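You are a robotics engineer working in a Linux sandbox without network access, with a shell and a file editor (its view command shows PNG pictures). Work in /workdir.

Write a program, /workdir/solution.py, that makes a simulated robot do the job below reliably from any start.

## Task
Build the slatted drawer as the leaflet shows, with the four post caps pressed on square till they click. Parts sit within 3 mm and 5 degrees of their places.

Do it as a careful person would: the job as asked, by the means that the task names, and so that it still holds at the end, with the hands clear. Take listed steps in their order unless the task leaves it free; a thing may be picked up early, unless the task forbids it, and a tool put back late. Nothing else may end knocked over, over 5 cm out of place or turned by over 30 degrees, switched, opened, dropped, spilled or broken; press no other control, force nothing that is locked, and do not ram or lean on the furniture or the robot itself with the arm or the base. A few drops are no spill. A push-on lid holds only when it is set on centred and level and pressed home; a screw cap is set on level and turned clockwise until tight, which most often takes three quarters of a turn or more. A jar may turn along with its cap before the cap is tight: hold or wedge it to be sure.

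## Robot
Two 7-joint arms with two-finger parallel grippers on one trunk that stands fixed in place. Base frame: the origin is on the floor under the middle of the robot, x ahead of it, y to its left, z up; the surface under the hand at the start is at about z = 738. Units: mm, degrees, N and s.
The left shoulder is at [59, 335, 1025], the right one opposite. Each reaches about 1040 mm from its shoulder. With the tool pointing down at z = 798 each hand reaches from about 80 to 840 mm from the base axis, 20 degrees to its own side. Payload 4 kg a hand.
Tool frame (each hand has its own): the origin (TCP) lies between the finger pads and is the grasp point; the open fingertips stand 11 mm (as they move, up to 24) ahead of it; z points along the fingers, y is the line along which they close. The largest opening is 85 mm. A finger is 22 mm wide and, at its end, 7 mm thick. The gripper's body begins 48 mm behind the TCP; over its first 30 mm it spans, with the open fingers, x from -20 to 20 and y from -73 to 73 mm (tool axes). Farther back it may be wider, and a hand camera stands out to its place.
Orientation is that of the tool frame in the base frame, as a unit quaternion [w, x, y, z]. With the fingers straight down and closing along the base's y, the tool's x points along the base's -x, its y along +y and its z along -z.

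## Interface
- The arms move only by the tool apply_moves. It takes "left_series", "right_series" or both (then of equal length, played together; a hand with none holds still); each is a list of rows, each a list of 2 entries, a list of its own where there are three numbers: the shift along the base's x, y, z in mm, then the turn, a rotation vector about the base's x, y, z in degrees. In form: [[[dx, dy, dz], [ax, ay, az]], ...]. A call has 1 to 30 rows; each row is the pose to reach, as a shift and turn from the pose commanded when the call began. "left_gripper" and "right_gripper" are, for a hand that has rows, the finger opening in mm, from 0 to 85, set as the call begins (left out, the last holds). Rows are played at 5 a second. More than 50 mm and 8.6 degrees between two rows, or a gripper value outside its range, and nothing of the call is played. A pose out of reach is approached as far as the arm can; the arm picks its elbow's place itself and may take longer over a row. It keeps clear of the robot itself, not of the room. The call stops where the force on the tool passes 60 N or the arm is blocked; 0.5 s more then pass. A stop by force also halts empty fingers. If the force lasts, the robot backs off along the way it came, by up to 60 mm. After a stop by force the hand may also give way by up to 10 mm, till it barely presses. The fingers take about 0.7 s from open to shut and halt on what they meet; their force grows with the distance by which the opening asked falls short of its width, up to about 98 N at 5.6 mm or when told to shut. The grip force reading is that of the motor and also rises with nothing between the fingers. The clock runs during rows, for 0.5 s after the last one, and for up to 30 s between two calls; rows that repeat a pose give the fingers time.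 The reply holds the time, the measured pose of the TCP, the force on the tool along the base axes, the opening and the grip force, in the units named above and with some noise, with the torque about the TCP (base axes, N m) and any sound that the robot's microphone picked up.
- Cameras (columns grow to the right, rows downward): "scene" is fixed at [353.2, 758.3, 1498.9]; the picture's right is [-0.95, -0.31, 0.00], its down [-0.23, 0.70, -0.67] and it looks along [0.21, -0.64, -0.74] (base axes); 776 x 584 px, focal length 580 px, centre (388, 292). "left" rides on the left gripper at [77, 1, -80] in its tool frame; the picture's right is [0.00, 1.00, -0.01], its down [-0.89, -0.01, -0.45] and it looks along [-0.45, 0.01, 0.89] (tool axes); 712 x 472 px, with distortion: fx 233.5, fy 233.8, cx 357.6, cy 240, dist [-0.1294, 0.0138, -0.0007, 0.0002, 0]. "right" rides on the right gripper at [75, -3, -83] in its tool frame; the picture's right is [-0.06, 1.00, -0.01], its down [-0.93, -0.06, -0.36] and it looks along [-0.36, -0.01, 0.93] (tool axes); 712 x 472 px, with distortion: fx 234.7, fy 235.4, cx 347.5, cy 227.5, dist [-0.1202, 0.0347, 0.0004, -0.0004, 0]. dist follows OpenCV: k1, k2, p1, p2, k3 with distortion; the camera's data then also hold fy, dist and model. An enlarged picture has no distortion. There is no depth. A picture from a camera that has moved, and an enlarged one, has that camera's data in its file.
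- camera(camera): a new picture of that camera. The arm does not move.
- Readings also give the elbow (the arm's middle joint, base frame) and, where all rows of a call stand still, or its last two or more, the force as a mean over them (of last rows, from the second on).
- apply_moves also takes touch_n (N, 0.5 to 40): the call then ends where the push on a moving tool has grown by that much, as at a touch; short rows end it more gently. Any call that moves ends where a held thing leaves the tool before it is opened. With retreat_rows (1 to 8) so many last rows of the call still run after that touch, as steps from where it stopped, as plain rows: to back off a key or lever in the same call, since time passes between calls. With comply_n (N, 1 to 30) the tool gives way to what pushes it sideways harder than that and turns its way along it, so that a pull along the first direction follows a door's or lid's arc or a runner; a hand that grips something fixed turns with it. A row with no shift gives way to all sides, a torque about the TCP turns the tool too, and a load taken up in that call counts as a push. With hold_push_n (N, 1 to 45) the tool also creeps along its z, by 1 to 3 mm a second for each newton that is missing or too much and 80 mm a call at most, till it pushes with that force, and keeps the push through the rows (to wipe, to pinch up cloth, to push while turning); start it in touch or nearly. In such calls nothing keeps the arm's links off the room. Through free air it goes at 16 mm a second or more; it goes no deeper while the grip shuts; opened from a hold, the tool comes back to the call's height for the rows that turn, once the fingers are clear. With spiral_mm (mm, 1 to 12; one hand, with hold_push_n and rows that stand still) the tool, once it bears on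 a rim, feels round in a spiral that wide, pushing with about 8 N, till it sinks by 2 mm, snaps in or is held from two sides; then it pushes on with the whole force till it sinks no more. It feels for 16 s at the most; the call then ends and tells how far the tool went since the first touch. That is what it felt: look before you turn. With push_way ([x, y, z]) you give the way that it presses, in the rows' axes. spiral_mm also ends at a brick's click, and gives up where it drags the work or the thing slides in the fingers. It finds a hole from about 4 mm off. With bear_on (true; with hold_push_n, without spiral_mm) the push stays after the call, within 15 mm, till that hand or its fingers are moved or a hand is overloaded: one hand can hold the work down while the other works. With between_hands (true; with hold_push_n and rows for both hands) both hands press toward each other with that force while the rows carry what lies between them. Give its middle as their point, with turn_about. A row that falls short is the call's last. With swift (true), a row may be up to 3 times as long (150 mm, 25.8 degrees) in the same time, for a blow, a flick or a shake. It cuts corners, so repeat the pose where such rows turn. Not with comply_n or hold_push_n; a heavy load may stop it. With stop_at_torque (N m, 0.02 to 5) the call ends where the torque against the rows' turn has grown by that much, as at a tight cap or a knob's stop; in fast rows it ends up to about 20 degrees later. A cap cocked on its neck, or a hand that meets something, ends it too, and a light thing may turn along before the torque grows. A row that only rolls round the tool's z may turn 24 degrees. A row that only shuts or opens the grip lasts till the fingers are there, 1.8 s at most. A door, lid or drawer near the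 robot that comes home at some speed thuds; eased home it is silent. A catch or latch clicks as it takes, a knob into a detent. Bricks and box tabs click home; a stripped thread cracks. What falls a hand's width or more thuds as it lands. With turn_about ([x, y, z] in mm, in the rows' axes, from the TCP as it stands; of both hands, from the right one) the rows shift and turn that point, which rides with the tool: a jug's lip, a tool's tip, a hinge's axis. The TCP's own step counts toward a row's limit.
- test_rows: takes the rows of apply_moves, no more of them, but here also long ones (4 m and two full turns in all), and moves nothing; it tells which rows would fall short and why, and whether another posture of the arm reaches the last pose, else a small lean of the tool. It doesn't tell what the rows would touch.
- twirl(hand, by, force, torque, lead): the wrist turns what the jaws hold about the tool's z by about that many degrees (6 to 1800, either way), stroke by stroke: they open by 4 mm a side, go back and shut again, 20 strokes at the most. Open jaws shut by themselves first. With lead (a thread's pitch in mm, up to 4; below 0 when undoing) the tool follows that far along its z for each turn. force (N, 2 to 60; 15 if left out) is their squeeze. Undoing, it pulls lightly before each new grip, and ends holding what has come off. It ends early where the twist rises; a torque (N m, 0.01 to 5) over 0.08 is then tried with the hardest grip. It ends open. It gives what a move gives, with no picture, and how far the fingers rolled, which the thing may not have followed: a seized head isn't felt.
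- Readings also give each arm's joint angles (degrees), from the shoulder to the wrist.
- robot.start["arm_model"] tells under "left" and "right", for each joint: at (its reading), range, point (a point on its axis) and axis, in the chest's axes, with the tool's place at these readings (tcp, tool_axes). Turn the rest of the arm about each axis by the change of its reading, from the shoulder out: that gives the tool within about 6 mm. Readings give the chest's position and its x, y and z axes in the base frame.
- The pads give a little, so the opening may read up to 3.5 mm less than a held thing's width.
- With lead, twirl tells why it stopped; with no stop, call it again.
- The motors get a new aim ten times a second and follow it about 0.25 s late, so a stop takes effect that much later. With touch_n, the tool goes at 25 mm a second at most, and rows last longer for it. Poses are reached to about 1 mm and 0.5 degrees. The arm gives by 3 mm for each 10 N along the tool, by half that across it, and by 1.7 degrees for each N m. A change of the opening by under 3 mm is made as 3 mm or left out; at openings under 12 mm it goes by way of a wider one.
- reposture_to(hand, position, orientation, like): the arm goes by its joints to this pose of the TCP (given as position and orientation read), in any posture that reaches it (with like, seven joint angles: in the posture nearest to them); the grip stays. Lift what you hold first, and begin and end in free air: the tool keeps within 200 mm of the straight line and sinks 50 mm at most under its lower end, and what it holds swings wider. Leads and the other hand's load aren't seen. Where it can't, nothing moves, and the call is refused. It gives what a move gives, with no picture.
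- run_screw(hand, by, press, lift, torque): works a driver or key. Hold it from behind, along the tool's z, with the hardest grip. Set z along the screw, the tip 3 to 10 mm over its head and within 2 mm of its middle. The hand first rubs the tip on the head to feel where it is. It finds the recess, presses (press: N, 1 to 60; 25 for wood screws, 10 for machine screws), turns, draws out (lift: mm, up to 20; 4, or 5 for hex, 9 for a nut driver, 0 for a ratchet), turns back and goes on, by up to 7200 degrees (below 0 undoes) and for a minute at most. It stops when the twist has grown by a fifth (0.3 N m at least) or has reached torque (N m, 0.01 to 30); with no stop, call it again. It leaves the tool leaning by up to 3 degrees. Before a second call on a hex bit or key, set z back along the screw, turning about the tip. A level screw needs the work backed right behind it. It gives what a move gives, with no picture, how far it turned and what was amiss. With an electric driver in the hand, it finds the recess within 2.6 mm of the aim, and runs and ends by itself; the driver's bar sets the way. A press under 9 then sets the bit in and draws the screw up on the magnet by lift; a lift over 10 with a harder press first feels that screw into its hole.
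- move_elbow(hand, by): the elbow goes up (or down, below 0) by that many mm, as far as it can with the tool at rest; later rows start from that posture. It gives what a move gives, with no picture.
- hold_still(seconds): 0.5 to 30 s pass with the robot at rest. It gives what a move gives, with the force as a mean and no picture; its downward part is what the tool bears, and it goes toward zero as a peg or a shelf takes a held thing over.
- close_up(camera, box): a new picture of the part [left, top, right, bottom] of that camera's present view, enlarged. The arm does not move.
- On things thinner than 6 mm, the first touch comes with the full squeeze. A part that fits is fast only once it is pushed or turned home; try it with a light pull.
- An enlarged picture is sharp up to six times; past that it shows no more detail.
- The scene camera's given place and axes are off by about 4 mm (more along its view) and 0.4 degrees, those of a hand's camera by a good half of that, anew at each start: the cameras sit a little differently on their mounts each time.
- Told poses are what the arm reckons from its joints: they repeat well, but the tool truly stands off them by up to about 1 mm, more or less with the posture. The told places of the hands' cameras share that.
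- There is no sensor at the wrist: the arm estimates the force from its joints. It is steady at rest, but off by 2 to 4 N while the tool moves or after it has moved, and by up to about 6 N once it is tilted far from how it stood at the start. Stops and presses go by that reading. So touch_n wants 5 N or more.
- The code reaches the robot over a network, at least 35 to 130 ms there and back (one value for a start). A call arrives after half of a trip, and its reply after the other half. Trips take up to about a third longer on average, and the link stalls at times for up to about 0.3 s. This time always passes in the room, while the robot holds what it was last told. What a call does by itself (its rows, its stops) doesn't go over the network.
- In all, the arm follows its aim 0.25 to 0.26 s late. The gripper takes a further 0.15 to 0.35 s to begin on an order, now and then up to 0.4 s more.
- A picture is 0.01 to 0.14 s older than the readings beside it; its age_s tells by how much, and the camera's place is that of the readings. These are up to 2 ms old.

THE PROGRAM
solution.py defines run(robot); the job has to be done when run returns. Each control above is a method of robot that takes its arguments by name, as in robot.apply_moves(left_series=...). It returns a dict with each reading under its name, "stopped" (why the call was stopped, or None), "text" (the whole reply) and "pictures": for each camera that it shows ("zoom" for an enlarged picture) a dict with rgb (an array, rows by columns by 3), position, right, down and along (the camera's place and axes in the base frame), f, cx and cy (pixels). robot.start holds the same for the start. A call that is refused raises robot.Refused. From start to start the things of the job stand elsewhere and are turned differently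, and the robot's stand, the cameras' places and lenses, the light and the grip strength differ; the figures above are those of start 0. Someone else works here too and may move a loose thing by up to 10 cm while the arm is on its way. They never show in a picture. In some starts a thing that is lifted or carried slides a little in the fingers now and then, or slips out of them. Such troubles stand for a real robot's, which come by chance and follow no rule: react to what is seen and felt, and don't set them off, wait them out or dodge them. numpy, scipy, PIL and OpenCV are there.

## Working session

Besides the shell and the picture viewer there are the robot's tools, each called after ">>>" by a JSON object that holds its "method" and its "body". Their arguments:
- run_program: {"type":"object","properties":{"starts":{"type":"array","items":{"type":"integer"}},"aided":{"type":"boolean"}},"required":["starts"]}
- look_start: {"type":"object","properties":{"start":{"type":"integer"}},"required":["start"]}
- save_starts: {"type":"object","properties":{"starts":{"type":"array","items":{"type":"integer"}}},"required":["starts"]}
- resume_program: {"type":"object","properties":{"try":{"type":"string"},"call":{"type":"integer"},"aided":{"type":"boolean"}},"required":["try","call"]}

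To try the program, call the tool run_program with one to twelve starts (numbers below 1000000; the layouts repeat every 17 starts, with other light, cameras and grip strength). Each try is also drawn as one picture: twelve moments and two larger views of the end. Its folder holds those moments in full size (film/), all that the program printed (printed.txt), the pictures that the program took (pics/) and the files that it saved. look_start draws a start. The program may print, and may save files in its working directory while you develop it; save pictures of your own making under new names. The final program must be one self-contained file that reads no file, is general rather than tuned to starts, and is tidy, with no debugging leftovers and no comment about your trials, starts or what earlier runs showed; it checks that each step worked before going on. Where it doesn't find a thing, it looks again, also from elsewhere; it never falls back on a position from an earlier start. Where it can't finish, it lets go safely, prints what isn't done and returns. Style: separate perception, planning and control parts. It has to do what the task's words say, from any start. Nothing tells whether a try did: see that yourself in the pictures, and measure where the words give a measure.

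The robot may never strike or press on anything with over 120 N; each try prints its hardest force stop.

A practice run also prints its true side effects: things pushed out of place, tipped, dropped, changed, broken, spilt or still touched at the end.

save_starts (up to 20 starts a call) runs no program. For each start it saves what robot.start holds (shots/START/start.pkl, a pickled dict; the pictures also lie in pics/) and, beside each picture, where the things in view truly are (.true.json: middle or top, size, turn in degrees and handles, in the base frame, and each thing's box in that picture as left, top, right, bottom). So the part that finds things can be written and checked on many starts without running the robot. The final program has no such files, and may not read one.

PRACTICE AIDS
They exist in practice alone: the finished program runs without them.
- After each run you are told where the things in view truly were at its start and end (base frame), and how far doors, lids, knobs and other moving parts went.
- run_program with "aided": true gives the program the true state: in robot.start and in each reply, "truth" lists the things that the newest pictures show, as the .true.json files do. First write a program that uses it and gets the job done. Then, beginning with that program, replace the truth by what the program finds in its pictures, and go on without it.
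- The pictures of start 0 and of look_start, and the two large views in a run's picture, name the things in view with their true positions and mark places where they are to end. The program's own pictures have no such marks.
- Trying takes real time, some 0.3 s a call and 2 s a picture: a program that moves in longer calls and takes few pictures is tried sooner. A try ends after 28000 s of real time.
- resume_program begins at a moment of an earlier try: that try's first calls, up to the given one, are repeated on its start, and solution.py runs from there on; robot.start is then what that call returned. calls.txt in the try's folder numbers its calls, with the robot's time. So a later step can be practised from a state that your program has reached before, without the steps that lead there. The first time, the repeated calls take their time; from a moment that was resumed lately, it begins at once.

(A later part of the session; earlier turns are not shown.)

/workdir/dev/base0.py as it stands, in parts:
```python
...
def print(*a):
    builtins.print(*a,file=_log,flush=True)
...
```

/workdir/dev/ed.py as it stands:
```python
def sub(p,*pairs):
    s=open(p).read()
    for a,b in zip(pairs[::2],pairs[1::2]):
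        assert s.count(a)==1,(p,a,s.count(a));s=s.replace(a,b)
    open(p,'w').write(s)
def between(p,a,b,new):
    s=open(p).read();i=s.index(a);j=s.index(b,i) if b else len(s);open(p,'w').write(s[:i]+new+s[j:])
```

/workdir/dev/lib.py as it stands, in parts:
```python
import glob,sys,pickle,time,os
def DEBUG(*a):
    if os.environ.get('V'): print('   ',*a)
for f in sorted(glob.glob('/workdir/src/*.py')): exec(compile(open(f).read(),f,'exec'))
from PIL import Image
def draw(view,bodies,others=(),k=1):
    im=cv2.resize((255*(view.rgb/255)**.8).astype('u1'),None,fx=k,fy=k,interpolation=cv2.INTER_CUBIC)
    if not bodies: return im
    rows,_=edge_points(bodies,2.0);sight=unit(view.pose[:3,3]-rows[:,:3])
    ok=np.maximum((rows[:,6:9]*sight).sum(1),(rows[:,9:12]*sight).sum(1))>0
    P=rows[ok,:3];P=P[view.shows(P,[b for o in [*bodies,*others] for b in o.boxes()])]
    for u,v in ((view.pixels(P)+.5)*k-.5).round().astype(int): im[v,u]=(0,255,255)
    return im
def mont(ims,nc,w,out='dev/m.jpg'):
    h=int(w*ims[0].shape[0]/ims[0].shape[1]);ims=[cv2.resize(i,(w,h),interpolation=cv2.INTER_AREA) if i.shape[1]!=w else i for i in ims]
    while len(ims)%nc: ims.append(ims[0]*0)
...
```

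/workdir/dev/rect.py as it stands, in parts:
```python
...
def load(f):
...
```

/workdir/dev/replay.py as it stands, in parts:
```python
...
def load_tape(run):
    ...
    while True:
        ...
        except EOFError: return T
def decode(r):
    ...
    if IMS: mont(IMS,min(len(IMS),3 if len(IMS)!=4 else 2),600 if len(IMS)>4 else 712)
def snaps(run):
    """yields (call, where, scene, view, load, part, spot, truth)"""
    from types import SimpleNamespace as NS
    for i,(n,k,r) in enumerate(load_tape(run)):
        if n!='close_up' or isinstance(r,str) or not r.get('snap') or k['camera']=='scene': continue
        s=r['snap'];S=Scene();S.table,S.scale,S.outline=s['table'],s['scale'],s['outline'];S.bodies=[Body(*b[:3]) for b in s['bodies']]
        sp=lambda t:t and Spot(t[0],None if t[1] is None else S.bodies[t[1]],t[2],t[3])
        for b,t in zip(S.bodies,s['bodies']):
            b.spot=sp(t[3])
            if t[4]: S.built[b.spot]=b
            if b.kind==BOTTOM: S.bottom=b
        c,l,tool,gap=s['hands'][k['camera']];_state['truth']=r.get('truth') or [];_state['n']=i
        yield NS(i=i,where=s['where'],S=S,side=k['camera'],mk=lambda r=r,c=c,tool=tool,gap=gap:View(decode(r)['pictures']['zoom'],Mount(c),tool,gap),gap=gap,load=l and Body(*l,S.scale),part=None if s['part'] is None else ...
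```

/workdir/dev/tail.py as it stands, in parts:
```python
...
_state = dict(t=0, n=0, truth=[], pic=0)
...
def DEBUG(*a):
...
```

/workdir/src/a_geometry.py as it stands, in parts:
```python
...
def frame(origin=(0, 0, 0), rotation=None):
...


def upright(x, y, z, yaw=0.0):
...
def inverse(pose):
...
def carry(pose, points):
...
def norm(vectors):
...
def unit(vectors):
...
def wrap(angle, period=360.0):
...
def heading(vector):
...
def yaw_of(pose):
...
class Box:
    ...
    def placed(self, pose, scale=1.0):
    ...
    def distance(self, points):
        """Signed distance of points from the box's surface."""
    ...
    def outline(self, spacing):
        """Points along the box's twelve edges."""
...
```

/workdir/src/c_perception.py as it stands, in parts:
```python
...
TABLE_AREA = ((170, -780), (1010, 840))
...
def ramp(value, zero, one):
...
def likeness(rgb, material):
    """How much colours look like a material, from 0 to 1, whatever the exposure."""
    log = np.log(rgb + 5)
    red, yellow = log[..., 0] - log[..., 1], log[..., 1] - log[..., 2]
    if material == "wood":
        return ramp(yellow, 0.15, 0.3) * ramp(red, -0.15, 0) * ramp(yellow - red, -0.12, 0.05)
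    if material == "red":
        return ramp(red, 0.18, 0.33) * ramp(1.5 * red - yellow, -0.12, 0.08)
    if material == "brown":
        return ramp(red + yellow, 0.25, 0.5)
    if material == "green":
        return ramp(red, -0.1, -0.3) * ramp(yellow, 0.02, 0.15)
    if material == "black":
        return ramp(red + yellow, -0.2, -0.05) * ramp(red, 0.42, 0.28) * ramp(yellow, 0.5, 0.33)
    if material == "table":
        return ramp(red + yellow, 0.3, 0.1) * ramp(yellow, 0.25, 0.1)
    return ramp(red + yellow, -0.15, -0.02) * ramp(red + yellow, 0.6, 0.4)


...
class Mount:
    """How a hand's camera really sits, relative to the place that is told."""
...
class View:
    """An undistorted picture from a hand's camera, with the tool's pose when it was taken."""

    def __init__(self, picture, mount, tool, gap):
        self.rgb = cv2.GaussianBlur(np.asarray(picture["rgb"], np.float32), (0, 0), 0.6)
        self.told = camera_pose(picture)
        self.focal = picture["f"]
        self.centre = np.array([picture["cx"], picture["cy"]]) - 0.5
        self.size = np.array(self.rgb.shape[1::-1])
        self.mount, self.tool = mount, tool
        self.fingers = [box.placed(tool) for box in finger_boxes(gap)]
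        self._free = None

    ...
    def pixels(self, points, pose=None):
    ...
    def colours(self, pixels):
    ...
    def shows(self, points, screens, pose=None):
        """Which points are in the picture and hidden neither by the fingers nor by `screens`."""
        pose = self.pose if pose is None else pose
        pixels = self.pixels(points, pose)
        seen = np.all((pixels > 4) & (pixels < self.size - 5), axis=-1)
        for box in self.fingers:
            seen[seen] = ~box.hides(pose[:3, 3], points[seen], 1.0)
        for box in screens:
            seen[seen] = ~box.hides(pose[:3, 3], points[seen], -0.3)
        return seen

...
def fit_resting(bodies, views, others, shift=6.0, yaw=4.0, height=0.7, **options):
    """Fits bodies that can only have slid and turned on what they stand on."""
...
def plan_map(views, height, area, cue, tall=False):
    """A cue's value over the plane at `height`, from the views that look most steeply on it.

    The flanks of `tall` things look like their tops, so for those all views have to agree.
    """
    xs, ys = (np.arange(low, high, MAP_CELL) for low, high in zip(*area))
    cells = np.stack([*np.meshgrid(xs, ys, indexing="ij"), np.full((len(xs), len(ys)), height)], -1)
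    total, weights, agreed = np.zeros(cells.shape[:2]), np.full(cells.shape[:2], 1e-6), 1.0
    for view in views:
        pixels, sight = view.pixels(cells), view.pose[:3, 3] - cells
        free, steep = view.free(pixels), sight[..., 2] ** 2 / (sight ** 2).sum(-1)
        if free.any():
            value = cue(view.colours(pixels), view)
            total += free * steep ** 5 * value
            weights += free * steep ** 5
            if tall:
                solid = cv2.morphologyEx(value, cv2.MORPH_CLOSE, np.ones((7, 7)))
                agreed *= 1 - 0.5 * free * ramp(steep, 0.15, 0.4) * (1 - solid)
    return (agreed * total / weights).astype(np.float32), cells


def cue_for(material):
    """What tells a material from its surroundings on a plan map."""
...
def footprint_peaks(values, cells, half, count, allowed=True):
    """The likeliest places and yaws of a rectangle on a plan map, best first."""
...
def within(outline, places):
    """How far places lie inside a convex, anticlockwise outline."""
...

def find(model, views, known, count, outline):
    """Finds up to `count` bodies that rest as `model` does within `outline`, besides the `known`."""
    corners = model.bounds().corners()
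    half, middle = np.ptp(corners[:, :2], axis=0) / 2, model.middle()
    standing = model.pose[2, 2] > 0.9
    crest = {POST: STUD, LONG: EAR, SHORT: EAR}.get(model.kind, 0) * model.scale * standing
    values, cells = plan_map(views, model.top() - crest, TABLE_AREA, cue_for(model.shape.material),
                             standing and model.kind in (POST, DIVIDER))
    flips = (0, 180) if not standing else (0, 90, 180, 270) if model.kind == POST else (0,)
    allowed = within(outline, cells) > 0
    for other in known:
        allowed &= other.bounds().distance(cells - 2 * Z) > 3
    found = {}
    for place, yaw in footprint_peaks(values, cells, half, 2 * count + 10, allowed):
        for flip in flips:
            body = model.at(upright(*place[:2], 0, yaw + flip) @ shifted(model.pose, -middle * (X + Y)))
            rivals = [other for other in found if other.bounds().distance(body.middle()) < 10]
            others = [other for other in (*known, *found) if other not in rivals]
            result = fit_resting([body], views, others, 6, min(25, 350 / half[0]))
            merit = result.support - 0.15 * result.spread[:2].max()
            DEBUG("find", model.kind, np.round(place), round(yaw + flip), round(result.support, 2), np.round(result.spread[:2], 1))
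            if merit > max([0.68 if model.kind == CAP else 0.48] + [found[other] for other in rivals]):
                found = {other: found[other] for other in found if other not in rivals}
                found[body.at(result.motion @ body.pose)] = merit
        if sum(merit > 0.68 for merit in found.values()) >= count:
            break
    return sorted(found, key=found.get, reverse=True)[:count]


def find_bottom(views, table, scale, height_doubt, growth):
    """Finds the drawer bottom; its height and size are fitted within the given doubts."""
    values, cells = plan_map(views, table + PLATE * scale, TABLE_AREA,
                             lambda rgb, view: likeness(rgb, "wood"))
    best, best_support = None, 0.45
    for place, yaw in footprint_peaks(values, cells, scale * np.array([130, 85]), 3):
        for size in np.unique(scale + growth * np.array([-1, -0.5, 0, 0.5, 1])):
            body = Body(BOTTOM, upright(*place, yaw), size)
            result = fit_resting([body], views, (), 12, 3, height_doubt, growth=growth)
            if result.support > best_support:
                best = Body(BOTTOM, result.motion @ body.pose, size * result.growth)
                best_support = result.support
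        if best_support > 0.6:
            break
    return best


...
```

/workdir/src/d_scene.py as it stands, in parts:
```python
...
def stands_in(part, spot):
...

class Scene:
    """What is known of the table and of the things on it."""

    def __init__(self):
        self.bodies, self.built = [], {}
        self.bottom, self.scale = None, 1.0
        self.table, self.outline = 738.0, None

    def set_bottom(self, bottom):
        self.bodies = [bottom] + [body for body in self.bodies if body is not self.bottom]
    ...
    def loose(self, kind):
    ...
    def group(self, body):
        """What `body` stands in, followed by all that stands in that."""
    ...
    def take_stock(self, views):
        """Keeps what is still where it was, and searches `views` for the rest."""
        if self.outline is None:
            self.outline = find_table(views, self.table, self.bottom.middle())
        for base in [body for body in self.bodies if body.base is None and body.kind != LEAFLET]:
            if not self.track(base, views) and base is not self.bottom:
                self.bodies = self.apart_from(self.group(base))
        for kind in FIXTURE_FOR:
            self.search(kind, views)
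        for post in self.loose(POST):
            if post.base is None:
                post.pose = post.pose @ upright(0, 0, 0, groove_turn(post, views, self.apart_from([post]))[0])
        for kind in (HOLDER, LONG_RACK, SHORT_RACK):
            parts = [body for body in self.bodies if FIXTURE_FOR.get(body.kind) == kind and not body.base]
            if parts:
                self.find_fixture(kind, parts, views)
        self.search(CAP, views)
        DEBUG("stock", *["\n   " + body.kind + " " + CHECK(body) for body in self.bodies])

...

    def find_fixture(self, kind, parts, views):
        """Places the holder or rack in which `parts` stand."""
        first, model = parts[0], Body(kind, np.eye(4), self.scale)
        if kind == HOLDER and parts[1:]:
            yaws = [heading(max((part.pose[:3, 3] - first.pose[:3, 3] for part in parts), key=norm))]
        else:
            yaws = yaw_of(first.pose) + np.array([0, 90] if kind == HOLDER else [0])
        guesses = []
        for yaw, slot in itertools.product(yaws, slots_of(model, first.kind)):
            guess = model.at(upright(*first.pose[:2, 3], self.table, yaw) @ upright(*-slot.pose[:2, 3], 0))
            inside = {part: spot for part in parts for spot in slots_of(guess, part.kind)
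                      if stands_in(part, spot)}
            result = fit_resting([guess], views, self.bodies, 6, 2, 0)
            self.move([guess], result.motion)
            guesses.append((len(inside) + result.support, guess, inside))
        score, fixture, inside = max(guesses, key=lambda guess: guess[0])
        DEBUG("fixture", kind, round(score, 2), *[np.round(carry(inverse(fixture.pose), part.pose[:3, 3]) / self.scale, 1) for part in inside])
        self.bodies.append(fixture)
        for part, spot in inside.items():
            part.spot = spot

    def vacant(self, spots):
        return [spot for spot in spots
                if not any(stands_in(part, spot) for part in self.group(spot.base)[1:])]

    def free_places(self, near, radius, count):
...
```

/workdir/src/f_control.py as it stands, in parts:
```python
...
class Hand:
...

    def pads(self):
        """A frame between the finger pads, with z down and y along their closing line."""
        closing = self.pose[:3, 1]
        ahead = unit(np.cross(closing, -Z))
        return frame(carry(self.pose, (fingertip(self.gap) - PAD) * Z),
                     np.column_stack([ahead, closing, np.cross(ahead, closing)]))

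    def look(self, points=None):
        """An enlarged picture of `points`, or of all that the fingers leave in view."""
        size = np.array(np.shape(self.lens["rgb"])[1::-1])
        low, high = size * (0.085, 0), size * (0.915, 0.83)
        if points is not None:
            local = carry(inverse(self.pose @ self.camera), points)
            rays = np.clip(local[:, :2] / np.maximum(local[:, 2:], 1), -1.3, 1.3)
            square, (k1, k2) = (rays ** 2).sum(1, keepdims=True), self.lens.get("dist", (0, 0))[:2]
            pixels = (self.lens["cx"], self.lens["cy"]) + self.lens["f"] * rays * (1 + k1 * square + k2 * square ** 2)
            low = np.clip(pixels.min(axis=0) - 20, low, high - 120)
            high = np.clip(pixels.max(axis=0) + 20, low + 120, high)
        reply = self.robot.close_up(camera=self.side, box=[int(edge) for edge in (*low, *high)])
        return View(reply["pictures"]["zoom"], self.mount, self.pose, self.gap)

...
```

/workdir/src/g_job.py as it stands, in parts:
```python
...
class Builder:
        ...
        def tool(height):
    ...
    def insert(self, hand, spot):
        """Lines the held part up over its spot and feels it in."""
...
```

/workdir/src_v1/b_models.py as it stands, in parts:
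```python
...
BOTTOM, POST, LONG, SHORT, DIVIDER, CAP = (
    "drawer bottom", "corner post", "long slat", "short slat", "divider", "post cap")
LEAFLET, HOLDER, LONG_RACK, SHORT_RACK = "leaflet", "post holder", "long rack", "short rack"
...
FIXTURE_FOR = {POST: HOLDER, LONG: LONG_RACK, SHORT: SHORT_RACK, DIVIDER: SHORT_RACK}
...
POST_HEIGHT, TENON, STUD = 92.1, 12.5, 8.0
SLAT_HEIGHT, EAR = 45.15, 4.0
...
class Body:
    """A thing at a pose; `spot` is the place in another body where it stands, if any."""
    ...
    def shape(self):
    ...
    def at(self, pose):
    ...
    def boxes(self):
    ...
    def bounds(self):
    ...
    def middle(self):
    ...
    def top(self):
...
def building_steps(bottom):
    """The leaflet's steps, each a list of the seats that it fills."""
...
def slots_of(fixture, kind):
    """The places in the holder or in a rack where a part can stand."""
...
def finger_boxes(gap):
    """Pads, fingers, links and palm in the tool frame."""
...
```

```bash
cd /workdir && cat > dev/t9.py <<'EOF'
# true offset of the held part from its seat at each first 'feel' (tool-aligned axes)
exec(open('/workdir/dev/replay.py').read())
import re,collections
def pose(r,s):
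    w,x,y,z=r[s+'_orientation'];return frame(r[s+'_position'],Rotation.from_quat([x,y,z,w]).as_matrix())
run=sys.argv[1];T=load_tape(run)
for i in eval(sys.argv[2]):
    n,k,r=T[i]
    if n!='apply_moves': continue
    s='left' if 'left_series' in k else 'right';P=pose(r,s)
    b=[t for t in r['truth'] if t['name']==BOTTOM][0];sc=sum(b['size'][:2])/430
    B=Body(BOTTOM,upright(*b['centre'][:2],b['centre'][2]+9*sc,b['yaw']),sc)
    t=min([t for t in r['truth'] if t['name']!=BOTTOM],key=lambda t:norm(carry(inverse(P),t['centre'])*(0.3,1,.5)))
    m=min((Body(q.kind,q.pose,sc) for st in building_steps(B) for q in st if q.kind==t['name']),key=lambda m:norm((m.middle()-t['centre'])[:2]))
    print(i,k.get('touch_n'),t['centre'],t['yaw'],t['tilt'],'bottom',b['centre'],b['yaw'],'off',np.round((t['centre']-m.middle())@P[:3,:3],1))
ims=[]
for s in snaps(run):
    if s.i in eval(sys.argv[3]):
        v=s.mk();ims.append(draw(v,([s.load.at(v.tool@s.load.pose)] if s.load else [])+s.S.group(s.spot.base if s.spot else s.part)))
mont(ims,2,712)
EOF
python3 dev/t9.py 011_start2 'range(115,143)' '(114,124)' | grep -v ' None '
for s in 0 1 2 3 4 5 6 7 8 9 10 13; do grep '^.\{11\}calibration [01]' runs/011_start$s/log.txt | awk '{printf "%s/%s ", $4, $(NF-2)}'; done; echo
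python3 - <<'EOF'
import re,glob,collections
C=collections.defaultdict(collections.Counter)
for f in glob.glob('/workdir/runs/011_*/log.txt'):
    for blk in open(f).read().split('TRANSFER ')[1:]:
        kind=re.match(r'(.*?) (left|right)',blk)[1]+(' stop' if 'stopover' in blk.split('\n')[0] else '')
        s=re.findall(r'sunk .*?(\(.*?\)) (\d+) N',blk);C[kind][len(set(a for a,b in s)),' '.join(b for a,b in s if a=='(0, 0)')]+=1
for k in C: print(k,dict(C[k]))
EOF
grep -h pressed runs/011_*/log.txt | cut -c14-100 | head -40
```

```text
116 6 [478.0, 372.0, 814.0] -163.0 0 bottom [443.0, 230.0, 745.0] -73.0 off [  1.4  -1.  -12.5]
117 14 [479.0, 371.0, 813.0] -163.0 0 bottom [443.0, 230.0, 745.0] -73.0 off [  0.2  -0.3 -11.5]
118 25 [479.0, 371.0, 834.0] -163.0 0 bottom [443.0, 230.0, 745.0] -73.0 off [  0.1  -0.4 -32.5]
121 6 [478.0, 373.0, 815.0] -163.0 0 bottom [443.0, 230.0, 745.0] -73.0 off [  2.4  -0.7 -13.5]
122 14 [478.0, 373.0, 815.0] -163.0 0 bottom [443.0, 230.0, 745.0] -73.0 off [  2.4  -0.7 -13.5]
123 25 [478.0, 373.0, 834.0] -163.0 1 bottom [443.0, 230.0, 745.0] -73.0 off [  2.5  -0.8 -32.5]
126 6 [479.0, 371.0, 813.0] -163.0 1 bottom [443.0, 230.0, 745.0] -73.0 off [  0.3  -0.4 -11.5]
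127 14 [479.0, 371.0, 813.0] -163.0 1 bottom [443.0, 230.0, 745.0] -73.0 off [  0.2  -0.4 -11.5]
128 25 [479.0, 371.0, 835.0] -163.0 1 bottom [443.0, 230.0, 745.0] -73.0 off [  0.3  -0.5 -33.5]
131 6 [480.0, 373.0, 815.0] -163.0 1 bottom [443.0, 230.0, 745.0] -73.0 off [  1.9   1.2 -13.5]
132 14 [480.0, 372.0, 814.0] -163.0 1 bottom [443.0, 230.0, 745.0] -73.0 off [  0.9   0.9 -12.5]
133 25 [480.0, 372.0, 835.0] -163.0 1 bottom [443.0, 230.0, 745.0] -73.0 off [  1.    0.8 -33.5]
136 6 [478.0, 372.0, 815.0] -163.0 1 bottom [443.0, 230.0, 745.0] -73.0 off [  1.5  -1.  -13.5]
137 14 [479.0, 372.0, 814.0] -163.0 1 bottom [443.0, 230.0, 745.0] -73.0 off [  1.2  -0.1 -12.5]
138 25 [478.0, 372.0, 836.0] -163.0 1 bottom [443.0, 230.0, 745.0] -73.0 off [  1.6  -1.1 -34.5]
141 6 [481.0, 375.0, 815.0] -163.0 1 bottom [443.0, 230.0, 745.0] -73.0 off [  3.5   2.7 -13.5]
142 14 [481.0, 375.0, 815.0] -163.0 1 bottom [443.0, 230.0, 745.0] -73.0 off [  3.5   2.7 -13.5]
0.9458/0.9465 0.9343/0.9395 1.0632/1.0698 1.0094/1.0116 1.0567/1.0581 0.9865/0.9884 0.9579/0.9581 0.9374/0.9395 1.0078/1.0116 0.9684/0.9721 0.9366/0.9395 0.9461/0.9512 
corner post {(1, '6 14'): 5, (5, '6 14'): 3, (1, '6'): 28, (4, '6 14'): 2, (3, '6 14'): 3, (0, ''): 3, (7, '6 14'): 1, (13, '6 14'): 1}
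short slat {(1, '5 6'): 27}
long slat {(1, '5 6'): 27, (3, '5'): 1, (13, '5 8'): 1, (13, '5'): 2, (13, '5 6 9'): 1}
divider stop {(1, '6'): 7}
divider {(1, '6'): 5}
post cap {(1, '6'): 20}
short slat stop {(1, '5 6'): 2}
pressed 20 True [ 1.1  0.3 -1.3] [-0.4, -1.3, 0.0] True
pressed 20 True [ 0.8  0.4 -1. ] [-5.3, -4.2, 19.2] False
pressed 20 True [ 0.9 -0.2 -1.1] [-0.9, 0.2, 1.4] True
pressed 20 True [ 1.  -0.7 -0.8] [-1.4, 2.4, 3.1] True
pressed 20 True [ 1.8  0.8 -1.1] [-3.2, -3.4, 13.7] False
pressed 20 True [ 0.5 -0.  -1. ] [0.9, -0.9, 1.0] True
pressed 20 True [ 0.9 -0.1 -1.5] [-3.7, 1.8, 16.9] False
pressed 20 True [ 1.   0.7 -1.2] [-2.9, -2.8, 15.4] False
pressed 20 True [ 1.1  0.5 -1.1] [-3.6, -3.0, 15.6] False
pressed 20 True [ 1.6  0.6 -1.2] [1.1, 0.2, 0.7] True
pressed 20 True [ 0.7 -0.6 -0.8] [-2.1, 2.5, 17.8] False
pressed 20 True [ 0.6  0.3 -1.1] [-5.0, -2.5, 19.8] False
pressed 20 False [ 3.4  0.8 -0.3] [-0.3, -1.0, 13.8] False
pressed 40 True [ 6.4  1.5 -2. ] [-2.5, -1.8, 26.9] False
pressed 20 True [ 0.6  0.4 -1.6] [0.3, -0.8, 1.0] True
pressed 20 True [ 0.8 -0.2 -1.3] [-1.8, -0.2, 15.4] False
pressed 20 True [ 0.6  0.5 -1.8] [-3.1, -3.9, 18.8] False
pressed 20 True [ 0.4 -0.  -1.2] [0.6, 1.2, 2.6] True
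pressed 20 True [ 1.1  0.9 -1.4] [-0.5, 0.3, -0.3] True
pressed 20 True [ 0.5 -0.3 -1.2] [-1.0, -0.6, 1.0] True
pressed 20 True [-0.3  0.8 -1.3] [-1.0, 0.6, 1.7] True
```

View /workdir/dev/m.jpg

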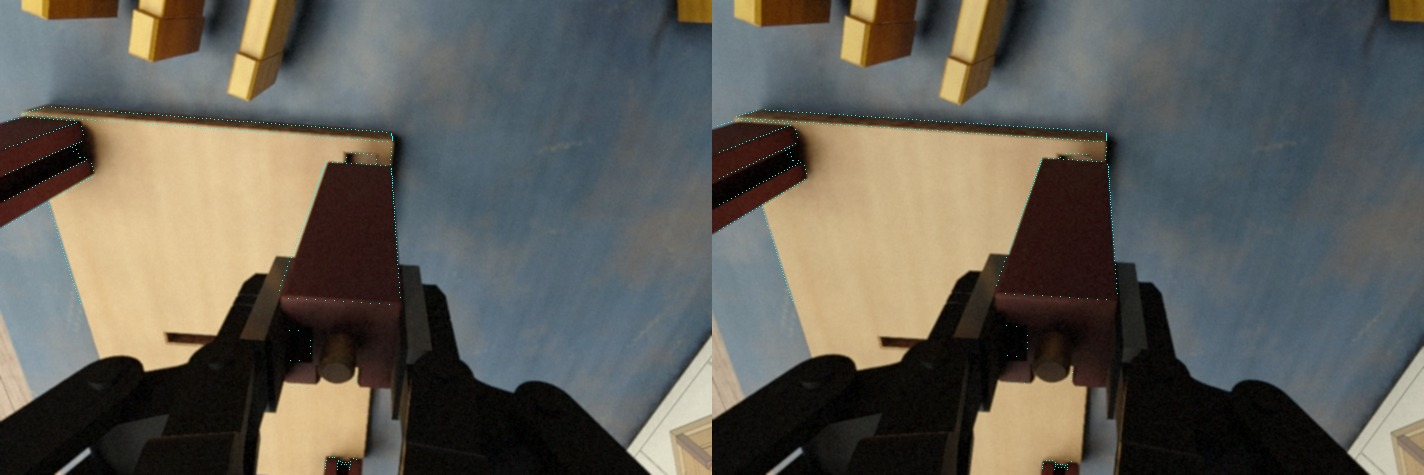

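```bash
cd /workdir && grep -E 'find long|fixture long|track long|pinpoint long|^   long' runs/011_start6/log.txt | head -20 | cut -c1-150; python3 - <<'EOF'
import re,glob,collections,numpy as np
C=collections.defaultdict(list)
for f in sorted(glob.glob('/workdir/runs/011_*/log.txt')):
    t=open(f).read().split('TROUBLE')[0]
    for m in re.finditer(r'(\d+) +[\d.]+ +(track|pinpoint|placed) ([a-z ]+) ([\d.]+) ([\d.]+) \[(.*?)\]',t):
        C[m[2],m[3]].append((float(m[4]),float(m[5]),*map(float,m[6].replace('|','').split())))
for k in sorted(C):
    a=np.array(C[k]);print(k,len(a),'sup',np.sort(a[:,0])[:3],'firm',np.sort(a[:,1])[:4],'max',np.abs(a[:,2:]).max(0))
EOF
grep -E 'calibration [01]|find corner|fixture post|^   (corner|post h)|track post h' runs/011_start9/log.txt | cut -c1-150 | head -30
```

```text
 55   89.4 find long slat [374. 206. 799.] 78 0.81 [0.2 0.2]
 55   89.4 find long slat [406. 200. 799.] 78 0.8 [0.2 0.2]
 55   89.4 find long slat [438. 194. 799.] 78 0.81 [0.2 0.1]
 55   89.4 find long slat [476. 210. 799.] 78 0.93 [0.2 0.1]
 55   89.4 fixture long rack 4.51 [  9.7 -51.6  12.4] [-13.7 -16.6  12.6] [-13.5  51.3  12.6] [-13.7  17.3  12.7]
   long slat err(0.2 -0.0 0.0, -0.2 tilt 0) 
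   long slat err(-0.2 -0.1 0.2, -0.1 tilt 0) 
   long slat err(0.2 -0.3 0.2, -0.1 tilt 0) 
   long slat err(-0.0 -0.2 0.3, -0.1 tilt 0) 
   long rack at(426 211 762, 78) 
144  260.4   track long rack 0.83 0.52 [0.4 0.9 -0.4 | 0.0 0.0 0.0] [0.1 0.1 0.1] 
144  260.4   pinpoint long slat 1.0 0.96 [-0.2 -0.6 0.0 | 0.0 -0.0 0.0] [0.3 0.1] err(0.4 0.0 -0.2, -0.1 tilt 0)
160  290.6   track long rack 0.79 0.35 [-0.1 -0.4 -0.7 | -0.0 0.0 0.0] [0.1 0.1 0.2] 
160  290.6   pinpoint long slat 1.0 0.97 [-0.1 -0.4 0.0 | -0.0 0.0 -0.1] [0.3 0.1] err(0.2 -0.1 -0.3, -0.1 tilt 0)
237  424.9   track long rack 0.77 0.42 [-1.0 -3.5 -0.2 | 0.1 0.1 0.1] [0.2 0.1 0.2] 
237  424.9   pinpoint long slat 0.99 0.9 [0.7 3.4 0.0 | -0.0 0.0 -0.1] [0.3 0.1] err(0.2 0.3 -0.1, -0.2 tilt 0)
253  456.4   track long rack 0.93 0.85 [-2.3 -9.9 -1.0 | -0.0 0.1 -0.1] [0.2 0.1 0.3] 
253  456.4   pinpoint long slat 0.92 0.17 [0.1 0.5 0.0 | -0.0 0.0 -0.0] [0.7 0.1] err(-3.0 -12.6 -0.6, -0.1 tilt 0)
361  588.7   track long rack 0.91 0.91 [0.1 0.1 0.1 | 0.0 -0.0 -0.0] [0.1 0.2 0.3] 
361  588.7 find long slat [688. 214. 799.] 100 0.47 [0.3 0.3]
('pinpoint', 'corner post') 41 sup [0.87 0.89 0.92] firm [0.68 0.77 0.77 0.78] max [0.8 0.9 0.  0.  0.  1. ]
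('pinpoint', 'divider') 11 sup [0.89 0.91 0.94] firm [0.89 0.9  0.94 0.97] max [0.3 0.8 0.  0.  0.  0.3]
('pinpoint', 'long slat') 28 sup [0.92 0.97 0.98] firm [0.17 0.78 0.82 0.9 ] max [0.7 3.4 0.  0.  0.  0.2]
('pinpoint', 'post cap') 16 sup [0.9  0.94 0.94] firm [0.79 0.88 0.88 0.91] max [0.  0.  0.  0.  0.  0.1]
('pinpoint', 'short slat') 27 sup [0.92 0.96 0.96] firm [0.77 0.89 0.9  0.94] max [0.6 0.6 0.  0.  0.  0.9]
('placed', 'corner post') 38 sup [0.93 0.94 0.95] firm [0.82 0.84 0.86 0.86] max [1.  1.8 2.9 1.2 1.  1. ]
('placed', 'divider') 10 sup [0.93 0.98 0.98] firm [0.93 0.97 0.98 0.98] max [1.4 1.  1.7 0.6 1.8 0.2]
('placed', 'long slat') 24 sup [0.9  0.92 0.92] firm [0.29 0.71 0.72 0.76] max [2.2 0.6 3.7 1.  1.9 0.2]
('placed', 'post cap') 16 sup [0.87 0.92 0.92] firm [0.73 0.84 0.85 0.87] max [0.5 0.8 1.4 1.  1.3 0.4]
('placed', 'short slat') 25 sup [0.76 0.87 0.87] firm [0.61 0.62 0.68 0.69] max [2.6 0.8 4.7 0.9 2.5 0.6]
('track', 'drawer bottom') 400 sup [0.73 0.73 0.75] firm [0.53 0.58 0.6  0.62] max [3.2 3.4 3.2 0.5 0.5 0.7]
('track', 'long rack') 28 sup [0.77 0.79 0.82] firm [0.35 0.42 0.5  0.52] max [2.3 9.9 1.2 0.1 0.2 0.1]
('track', 'post cap') 16 sup [0.89 0.94 0.95] firm [0.78 0.88 0.9  0.91] max [0.7 0.8 0.7 0.  0.  0.5]
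('track', 'post holder') 42 sup [0.32 0.91 0.93] firm [0.27 0.63 0.76 0.8 ] max [1.4 1.  1.7 0.2 0.2 0.3]
('track', 'short rack') 49 sup [0.81 0.82 0.84] firm [0.61 0.64 0.65 0.66] max [1.  0.9 1.3 0.1 0.3 1.1]
 56   98.7 calibration 0.9684 736.8 0.94 [2.5 1.2 1.9 | -0.1 0.1 0.1] [-1.9 0.1 0.9 | 0.1 -0.1 0.1] err(0.4 -0.4 -1.0, 0.2 tilt 0) ['true 0.9721 [737.
 56   98.7 find corner post [ 690. -344.  844.] 70 0.45 [0.2 0.3]
 56   98.7 find corner post [ 690. -344.  844.] 160 0.46 [0.3 0.2]
 56   98.7 find corner post [ 690. -344.  844.] 250 0.41 [0.2 0.3]
 56   98.7 find corner post [ 690. -344.  844.] 340 0.45 [0.3 0.2]
 56   98.7 find corner post [ 682. -598.  844.] 10 0.12 [0.7 0.9]
 56   98.7 find corner post [ 682. -598.  844.] 100 0.13 [0.8 0.6]
 56   98.7 find corner post [ 682. -598.  844.] 190 0.16 [0.6 0.9]
 56   98.7 find corner post [ 682. -598.  844.] 280 0.14 [0.8 0.7]
 56   98.7 find corner post [846. 684. 844.] 80 0.14 [1.1 1. ]
 56   98.7 find corner post [846. 684. 844.] 170 0.14 [1.  1.2]
 56   98.7 find corner post [846. 684. 844.] 260 0.16 [1.3 1.1]
 56   98.7 find corner post [846. 684. 844.] 350 0.17 [1.1 1.1]
 56   98.7 find corner post [ 702. -616.  844.] 0 0.25 [0.8 0.8]
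 56   98.7 find corner post [ 702. -616.  844.] 90 0.24 [0.9 0.7]
 56   98.7 find corner post [ 702. -616.  844.] 180 0.26 [0.9 1. ]
 56   98.7 find corner post [ 702. -616.  844.] 270 0.22 [0.8 0.9]
 56   98.7 find corner post [ 810. -642.  844.] 10 0.33 [0.8 0.8]
 56   98.7 find corner post [ 810. -642.  844.] 100 0.39 [1.1 1. ]
 56   98.7 find corner post [ 810. -642.  844.] 190 0.39 [1. 1.]
 56   98.7 find corner post [ 810. -642.  844.] 280 0.35 [1.  0.9]
 56   98.7 find corner post [886. 714. 844.] 60 0.57 [1.7 0.8]
 56   98.7 find corner post [886. 714. 844.] 150 0.59 [0.7 1.6]
 56   98.7 find corner post [886. 714. 844.] 240 0.46 [1.7 0.7]
 56   98.7 find corner post [886. 714. 844.] 330 0.57 [0.8 1.7]
 56   98.7 find corner post [870. 698. 844.] 70 0.28 [1.3 0.8]
 56   98.7 find corner post [870. 698. 844.] 160 0.37 [0.9 1.3]
 56   98.7 find corner post [870. 698. 844.] 250 0.3 [1.4 0.9]
 56   98.7 find corner post [870. 698. 844.] 340 0.34 [0.9 1.4]
 56   98.7 find corner post [904. 728. 844.] 50 0.6 [1.6 0.5]
```

```bash
cd /workdir && python3 dev/t9.py 011_start9 '[]' '(59,)' && cp dev/m.jpg dev/m1.jpg && python3 dev/t9.py 011_start6 '[]' '(253,)' && python3 -c "
from PIL import Image
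a=Image.open('dev/m1.jpg');b=Image.open('dev/m.jpg');a.paste(b.crop((0,0,712,475)),(712,0));a.save('dev/m.jpg')"; sed -n 57,61p runs/011_start9/calls.txt | cut -c1-200
```

```text
57 122.0 s apply_moves
58 125.1 s apply_moves
59 125.3 s close_up
60 128.4 s apply_moves
61 128.5 s close_up
```

View /workdir/dev/m.jpg

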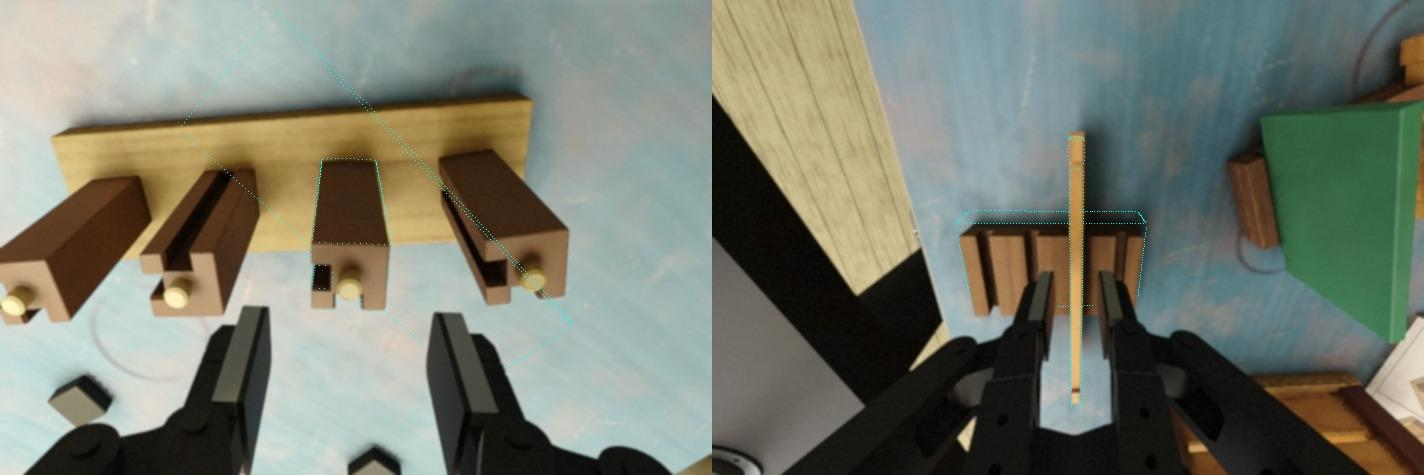

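```bash
cd /workdir && cat > dev/surveys.py <<'EOF'
# caches (views, calibrated scene, truth) of the first survey of each run
exec(open('/workdir/dev/replay.py').read())
def survey_of(run):
    sn=[];
    for s in snaps(run):
        if 'get_bearings' not in s.where: break
        sn.append(s)
    M={h:Mount(v[0]) for h,v in s.raw['hands'].items()};views=[]
    for q in sn: v=q.mk();v.mount=M[q.side];views.append(v)
    T=load_tape(run)[0][2].get('truth');_state['truth']=T or []
    return views,s.S,T
EOF
cat > dev/t10.py <<'EOF'
exec(open('/workdir/dev/surveys.py').read())
for run in sorted(glob.glob('runs/011_*'))+['runs/009_start12','runs/009_start16']:
    views,S,T=survey_of(run[5:]);out=[]
    def col(P):
        C=[]
        for v in views[:16]:
            sight=unit(v.pose[:3,3]-P);ok=v.shows(P,[])&(sight[:,2]>0.8)
            if ok.any(): C+=list(v.colours(v.pixels(P[ok])[None])[0])
        L=np.log(np.array(C)+5);r,y=L[:,0]-L[:,1],L[:,1]-L[:,2];return '%s r%.2f(%.2f) y%.2f(%.2f)'%(np.median(C,0).astype(int),np.median(r),np.percentile(r,20),np.median(y),np.percentile(y,80))
    P=np.vstack([carry(upright(*t['centre'][:2],t['foot_top_z'][1]-8,t['yaw']),[(i*9,j*9,0) for i in(1,-1) for j in (1,-1)]) for t in T if t['name']==POST])
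    Q=np.vstack([carry(upright(*t['centre'][:2],t['foot_top_z'][1]-4,t['yaw']),[(i*20,0,0) for i in(1,-1,2,-2)]) for t in T if t['name']==LONG])
    R=np.array([(x,y,S.table) for x in range(300,700,40) for y in range(-500,500,40)],float)
    print(run[9:],'post',col(P),'| slat',col(Q),'| table',col(R))
EOF
python3 dev/t10.py
```

```text
start0 post [97 64 38] r0.39(0.36) y0.45(0.53) | slat [178 136  72] r0.25(0.23) y0.62(0.71) | table [83 95 91] r-0.11(-0.18) y-0.03(0.44)
start1 post [135  96  69] r0.32(0.28) y0.33(0.42) | slat [150 123  62] r0.19(0.17) y0.65(0.79) | table [110 108  99] r0.03(-0.03) y0.00(0.42)
start10 post [124  72  54] r0.51(0.44) y0.24(0.30) | slat [188 138  70] r0.29(0.24) y0.64(0.84) | table [121 125 112] r-0.02(-0.15) y-0.06(0.33)
start13 post [130  87  70] r0.38(0.33) y0.21(0.27) | slat [215 173 101] r0.22(0.18) y0.51(0.62) | table [126 125 122] r0.01(-0.08) y-0.06(0.26)
start2 post [141  89  70] r0.43(0.36) y0.22(0.25) | slat [200 161  69] r0.21(0.19) y0.81(0.92) | table [128 131 119] r-0.02(-0.09) y0.02(0.31)
start3 post [129  72  44] r0.55(0.49) y0.42(0.48) | slat [188 155  68] r0.19(0.16) y0.77(0.95) | table [114 115 106] r-0.01(-0.09) y0.00(0.46)
start4 post [134  93  65] r0.36(0.31) y0.33(0.40) | slat [193 142  72] r0.29(0.25) y0.64(0.83) | table [88 89 81] r0.06(-0.11) y0.06(0.45)
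start5 post [130  89  74] r0.36(0.29) y0.18(0.22) | slat [224 171  95] r0.26(0.24) y0.57(0.65) | table [135 135 125] r-0.02(-0.07) y-0.00(0.35)
start6 post [153 103  81] r0.38(0.34) y0.23(0.33) | slat [210 156  85] r0.29(0.26) y0.60(0.70) | table [124 135 123] r-0.07(-0.19) y0.00(0.47)
start7 post [97 54 27] r0.58(0.52) y0.57(0.71) | slat [218 134  63] r0.48(0.44) y0.70(0.78) | table [93 84 82] r0.09(0.02) y-0.02(0.47)
start8 post [94 62 55] r0.39(0.33) y0.12(0.19) | slat [177 146  74] r0.19(0.16) y0.62(0.78) | table [74 79 86] r-0.05(-0.16) y-0.09(0.38)
start9 post [169 127  84] r0.28(0.23) y0.38(0.42) | slat [241 215 136] r0.10(0.06) y0.45(0.56) | table [184 193 174] r-0.03(-0.09) y0.04(0.33)
start12 post [118  73  58] r0.47(0.40) y0.20(0.26) | slat [201 152  68] r0.27(0.24) y0.77(0.89) | table [117 121 128] r-0.03(-0.12) y-0.10(0.40)
start16 post [123  64  39] r0.63(0.53) y0.42(0.49) | slat [218 172  73] r0.23(0.20) y0.79(1.07) | table [132 122  98] r0.05(-0.02) y-0.01(0.45)
```

```bash
cd /workdir && python3 - <<'EOF'
import sys; sys.path.insert(0,'dev')
from ed import *
p='src/c_perception.py'
sub(p,'''        return ramp(red, 0.18, 0.33) * ramp(1.5 * red - yellow, -0.12, 0.08)
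''','''        return ramp(red, 0.06, 0.22) * ramp(red + yellow, 0.15, 0.35) * ramp(1.5 * red - yellow, -0.7, -0.05)
''',
'''    def __init__(self, picture, mount, tool, gap):
''','''    def __init__(self, picture, mount, blinds):
''',
'''"""An undistorted picture from a hand's camera, with the tool's pose when it was taken."""''','''"""An undistorted picture from a hand's camera; `blinds` are the robot's parts in its way."""''',
'''        self.mount, self.tool = mount, tool
        self.fingers = [box.placed(tool) for box in finger_boxes(gap)]
''','''        self.mount, self.blinds = mount, blinds
''','for box in self.fingers:','for box in self.blinds:','neither by the fingers nor','neither by the robot nor',
'''    return (agreed * total / weights).astype(np.float32), cells
''','''    if tall:
        agreed *= 0.3 + 0.7 * ramp(weights, 0, 0.1)
    return (agreed * total / weights).astype(np.float32), cells
''')
between(p,'def find(model','def find_bottom','''def find(model, views, known, count, outline):
    """Finds up to `count` bodies that stand as `model` does within `outline`, besides the `known`."""
    half = model.bounds().half[:2]
    crest = {POST: STUD, LONG: EAR, SHORT: EAR}.get(model.kind, 0) * model.scale
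    values, cells = plan_map(views, model.top() - crest, TABLE_AREA, cue_for(model.shape.material),
                             model.kind in (POST, DIVIDER))
    allowed = within(outline, cells) > 0
    for other in known:
        allowed &= other.bounds().distance(cells - 2 * Z) > 3
    least, plenty = (0.68, 0.8) if model.kind == CAP else (0.55, 0.68)
    found = {}
    for place, yaw in footprint_peaks(values, cells, half, 2 * count + 10, allowed):
        for flip in (0, 90, 180, 270) if model.kind == POST else (0,):
            body = model.at(upright(*place[:2], 0, yaw + flip) @ model.pose)
            rivals = [other for other in found if other.bounds().distance(body.middle()) < 10]
            others = [other for other in (*known, *found) if other not in rivals]
            result = fit_resting([body], views, others, 6, min(25, 350 / half[0]))
            merit = result.support - 0.15 * result.spread[:2].max()
            DEBUG("find", model.kind, np.round(place), round(yaw + flip), round(result.support, 2), round(result.firmness, 2), np.round(result.spread[:2], 1))
            if merit > max([least] + [found[other] for other in rivals]):
                found = {other: found[other] for other in found if other not in rivals}
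                found[body.at(result.motion @ body.pose)] = merit
        if sum(merit > plenty for merit in found.values()) >= count:
            break
    return sorted(found, key=found.get, reverse=True)[:count]


''')
sub('src/f_control.py','''self.mount, self.pose, self.gap)''','''self.mount, self.boxes(finger_boxes(self.gap)))''',
'''    def pads(self):''','''    def boxes(self, boxes):
        return [box.placed(self.pose) for box in boxes]

    def pads(self):''')
sub('dev/replay.py',"mk=lambda r=r,c=c,tool=tool,gap=gap:View(decode(r)['pictures']['zoom'],Mount(c),tool,gap)","tool=tool,mk=lambda r=r,c=c,tool=tool,gap=gap:mkview(r,c,tool,gap)",
"def snaps(run):","""def mkview(r,c,tool,gap):
    v=View(decode(r)['pictures']['zoom'],Mount(c),[b.placed(tool) for b in finger_boxes(gap)]);v.tool=tool;return v
def snaps(run):""")
p='src/d_scene.py'
between(p,'    def find_fixture(','    def vacant(','''    def find_fixture(self, kind, parts, views):
        """Finds the holder or rack in which most of `parts` stand."""
        model, guesses = Body(kind, np.eye(4), self.scale), []
        for part in parts:
            yaws = [yaw_of(part.pose)]
            if kind == HOLDER:
                yaws = [heading(other.middle() - part.middle()) for other in parts if other is not part]
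                yaws = yaws or [yaw_of(part.pose) + a + b for a in (0, 90) for b in (-6, 0, 6)]
            for yaw, slot in itertools.product(yaws, slots_of(model, part.kind)):
                guess = model.at(upright(*part.pose[:2, 3], self.table, yaw) @ upright(*-slot.pose[:2, 3], 0))
                filled = sum(spot_of(other, guess) is not None for other in parts)
                if all(norm(guess.middle() - old.middle()) > 6 or abs(wrap(yaw - yaw_of(old.pose), 180)) > 3
                       for _, old in guesses):
                    guesses.append((filled, guess))
        most, best, best_score = max(filled for filled, _ in guesses), None, 0.8
        for guess in [guess for filled, guess in guesses if filled == most]:
            for along in (0,) if kind == HOLDER else (0, -11, 11, -22, 22):
                fixture = guess.at(guess.pose @ frame(along * X))
                result = fit_resting([fixture], views, self.bodies, 6, 3, 0)
                if result.support + result.firmness > best_score:
                    best, best_score = fixture.at(result.motion @ fixture.pose), result.support + result.firmness
        DEBUG("fixture", kind, most, round(best_score, 2), *[np.round(carry(inverse(best.pose), part.pose[:3, 3]) / self.scale) for part in parts if best])
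        return best

''')
sub(p,'''class Scene:
''','''def spot_of(part, fixture):
    """The slot of `fixture` in which `part` stands, if any."""
    return next((spot for spot in slots_of(fixture, part.kind) if stands_in(part, spot)), None)


class Scene:
''','''            if parts:
                self.find_fixture(kind, parts, views)
''','''            if parts and not self.loose(kind):
                self.bodies += filter(None, [self.find_fixture(kind, parts, views)])
            for part, fixture in itertools.product(parts, self.loose(kind)):
                part.spot = spot_of(part, fixture)
''')
EOF
cat > dev/t11.py <<'EOF'
# take_stock on recorded surveys, with random colour casts
exec(open('/workdir/dev/surveys.py').read())
from multiprocessing import Pool
def one(a):
    global DEBUG
    run,seed=a;L=[];DEBUG=lambda *a:L.append(a)
    views,S0,T=survey_of(run);rng=np.random.default_rng(seed*100+len(run)+int(run[9:]))
    g=np.exp(rng.normal(0,.05,3)+rng.normal(0,.15)) if seed else np.ones(3)
    for v in views: v.rgb=np.clip(v.rgb*g,0,255).astype('f4')
    S=Scene();S.set_bottom(S0.bottom);S.bodies+=[b for b in S0.bodies if b.kind==LEAFLET];t=time.process_time();S.take_stock(views)
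    bad=[t['name'] for t in T if not any(b.kind==t['name'] and norm(b.middle()-t['centre'])<2.5 and abs(wrap(yaw_of(b.pose)-t['yaw'],b.shape.symmetry))<4 for b in S.bodies)]
    return '%s %d %s n=%d nobase=%d bad=%s finds=%d fix=%s xmin=%d %.0fs'%(run,seed,np.round(g,2),len(S.bodies),sum(b.kind in FIXTURE_FOR and not b.base for b in S.bodies),bad,sum(l[0]=='find' for l in L),[float(l[3]) for l in L if l[0]=='fixture'],S.outline[:,0].min(),time.process_time()-t)
runs=[r[5:] for p in sys.argv[2:] for r in sorted(glob.glob('runs/'+p))]
with Pool(os.cpu_count()) as P:
    for l in P.imap(one,[(r,s) for r in runs for s in eval(sys.argv[1])]):
        if 'n=23 nobase=0 bad=[]' not in l or os.environ.get('A'): print(l)
print('done',len(runs))
EOF
nproc; free -g | head -2; export OMP_NUM_THREADS=1 OPENBLAS_NUM_THREADS=1; time A=1 python3 dev/t11.py '[0]' '011_*' 009_start12 009_start16
```

```text
2
               total        used        free      shared  buff/cache   available
Mem:               3           0           2           0           0           3
011_start0 0 [1. 1. 1.] n=22 nobase=0 bad=[] finds=29 fix=[1.84, 1.67, 1.71] xmin=188 13s
011_start1 0 [1. 1. 1.] n=22 nobase=0 bad=[] finds=34 fix=[1.86, 1.73, 1.81] xmin=264 15s
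011_start10 0 [1. 1. 1.] n=22 nobase=0 bad=[] finds=30 fix=[1.91, 1.78, 1.73] xmin=170 13s
011_start13 0 [1. 1. 1.] n=21 nobase=0 bad=[] finds=43 fix=[1.86, 1.87, 1.79] xmin=188 14s
011_start2 0 [1. 1. 1.] n=22 nobase=0 bad=[] finds=29 fix=[1.96, 1.68, 1.63] xmin=170 13s
011_start3 0 [1. 1. 1.] n=22 nobase=0 bad=[] finds=29 fix=[1.89, 1.58, 1.73] xmin=218 14s
011_start4 0 [1. 1. 1.] n=20 nobase=0 bad=['post cap'] finds=43 fix=[1.8, 1.57, 1.58] xmin=170 15s
011_start5 0 [1. 1. 1.] n=22 nobase=0 bad=[] finds=33 fix=[1.91, 1.77, 1.82] xmin=216 14s
011_start6 0 [1. 1. 1.] n=22 nobase=0 bad=[] finds=29 fix=[1.9, 1.75, 1.7] xmin=170 15s
011_start7 0 [1. 1. 1.] n=22 nobase=0 bad=[] finds=29 fix=[1.84, 1.74, 1.71] xmin=212 13s
011_start8 0 [1. 1. 1.] n=22 nobase=0 bad=[] finds=30 fix=[1.91, 1.73, 1.72] xmin=170 13s
011_start9 0 [1. 1. 1.] n=22 nobase=0 bad=[] finds=29 fix=[1.88, 1.92, 1.89] xmin=276 13s
009_start12 0 [1. 1. 1.] n=22 nobase=0 bad=[] finds=29 fix=[1.81, 1.8, 1.73] xmin=170 12s
009_start16 0 [1. 1. 1.] n=22 nobase=0 bad=[] finds=29 fix=[1.88, 1.56, 1.66] xmin=170 13s
done 14
real	1m39.223s
user	3m9.077s
sys	0m5.493s
```

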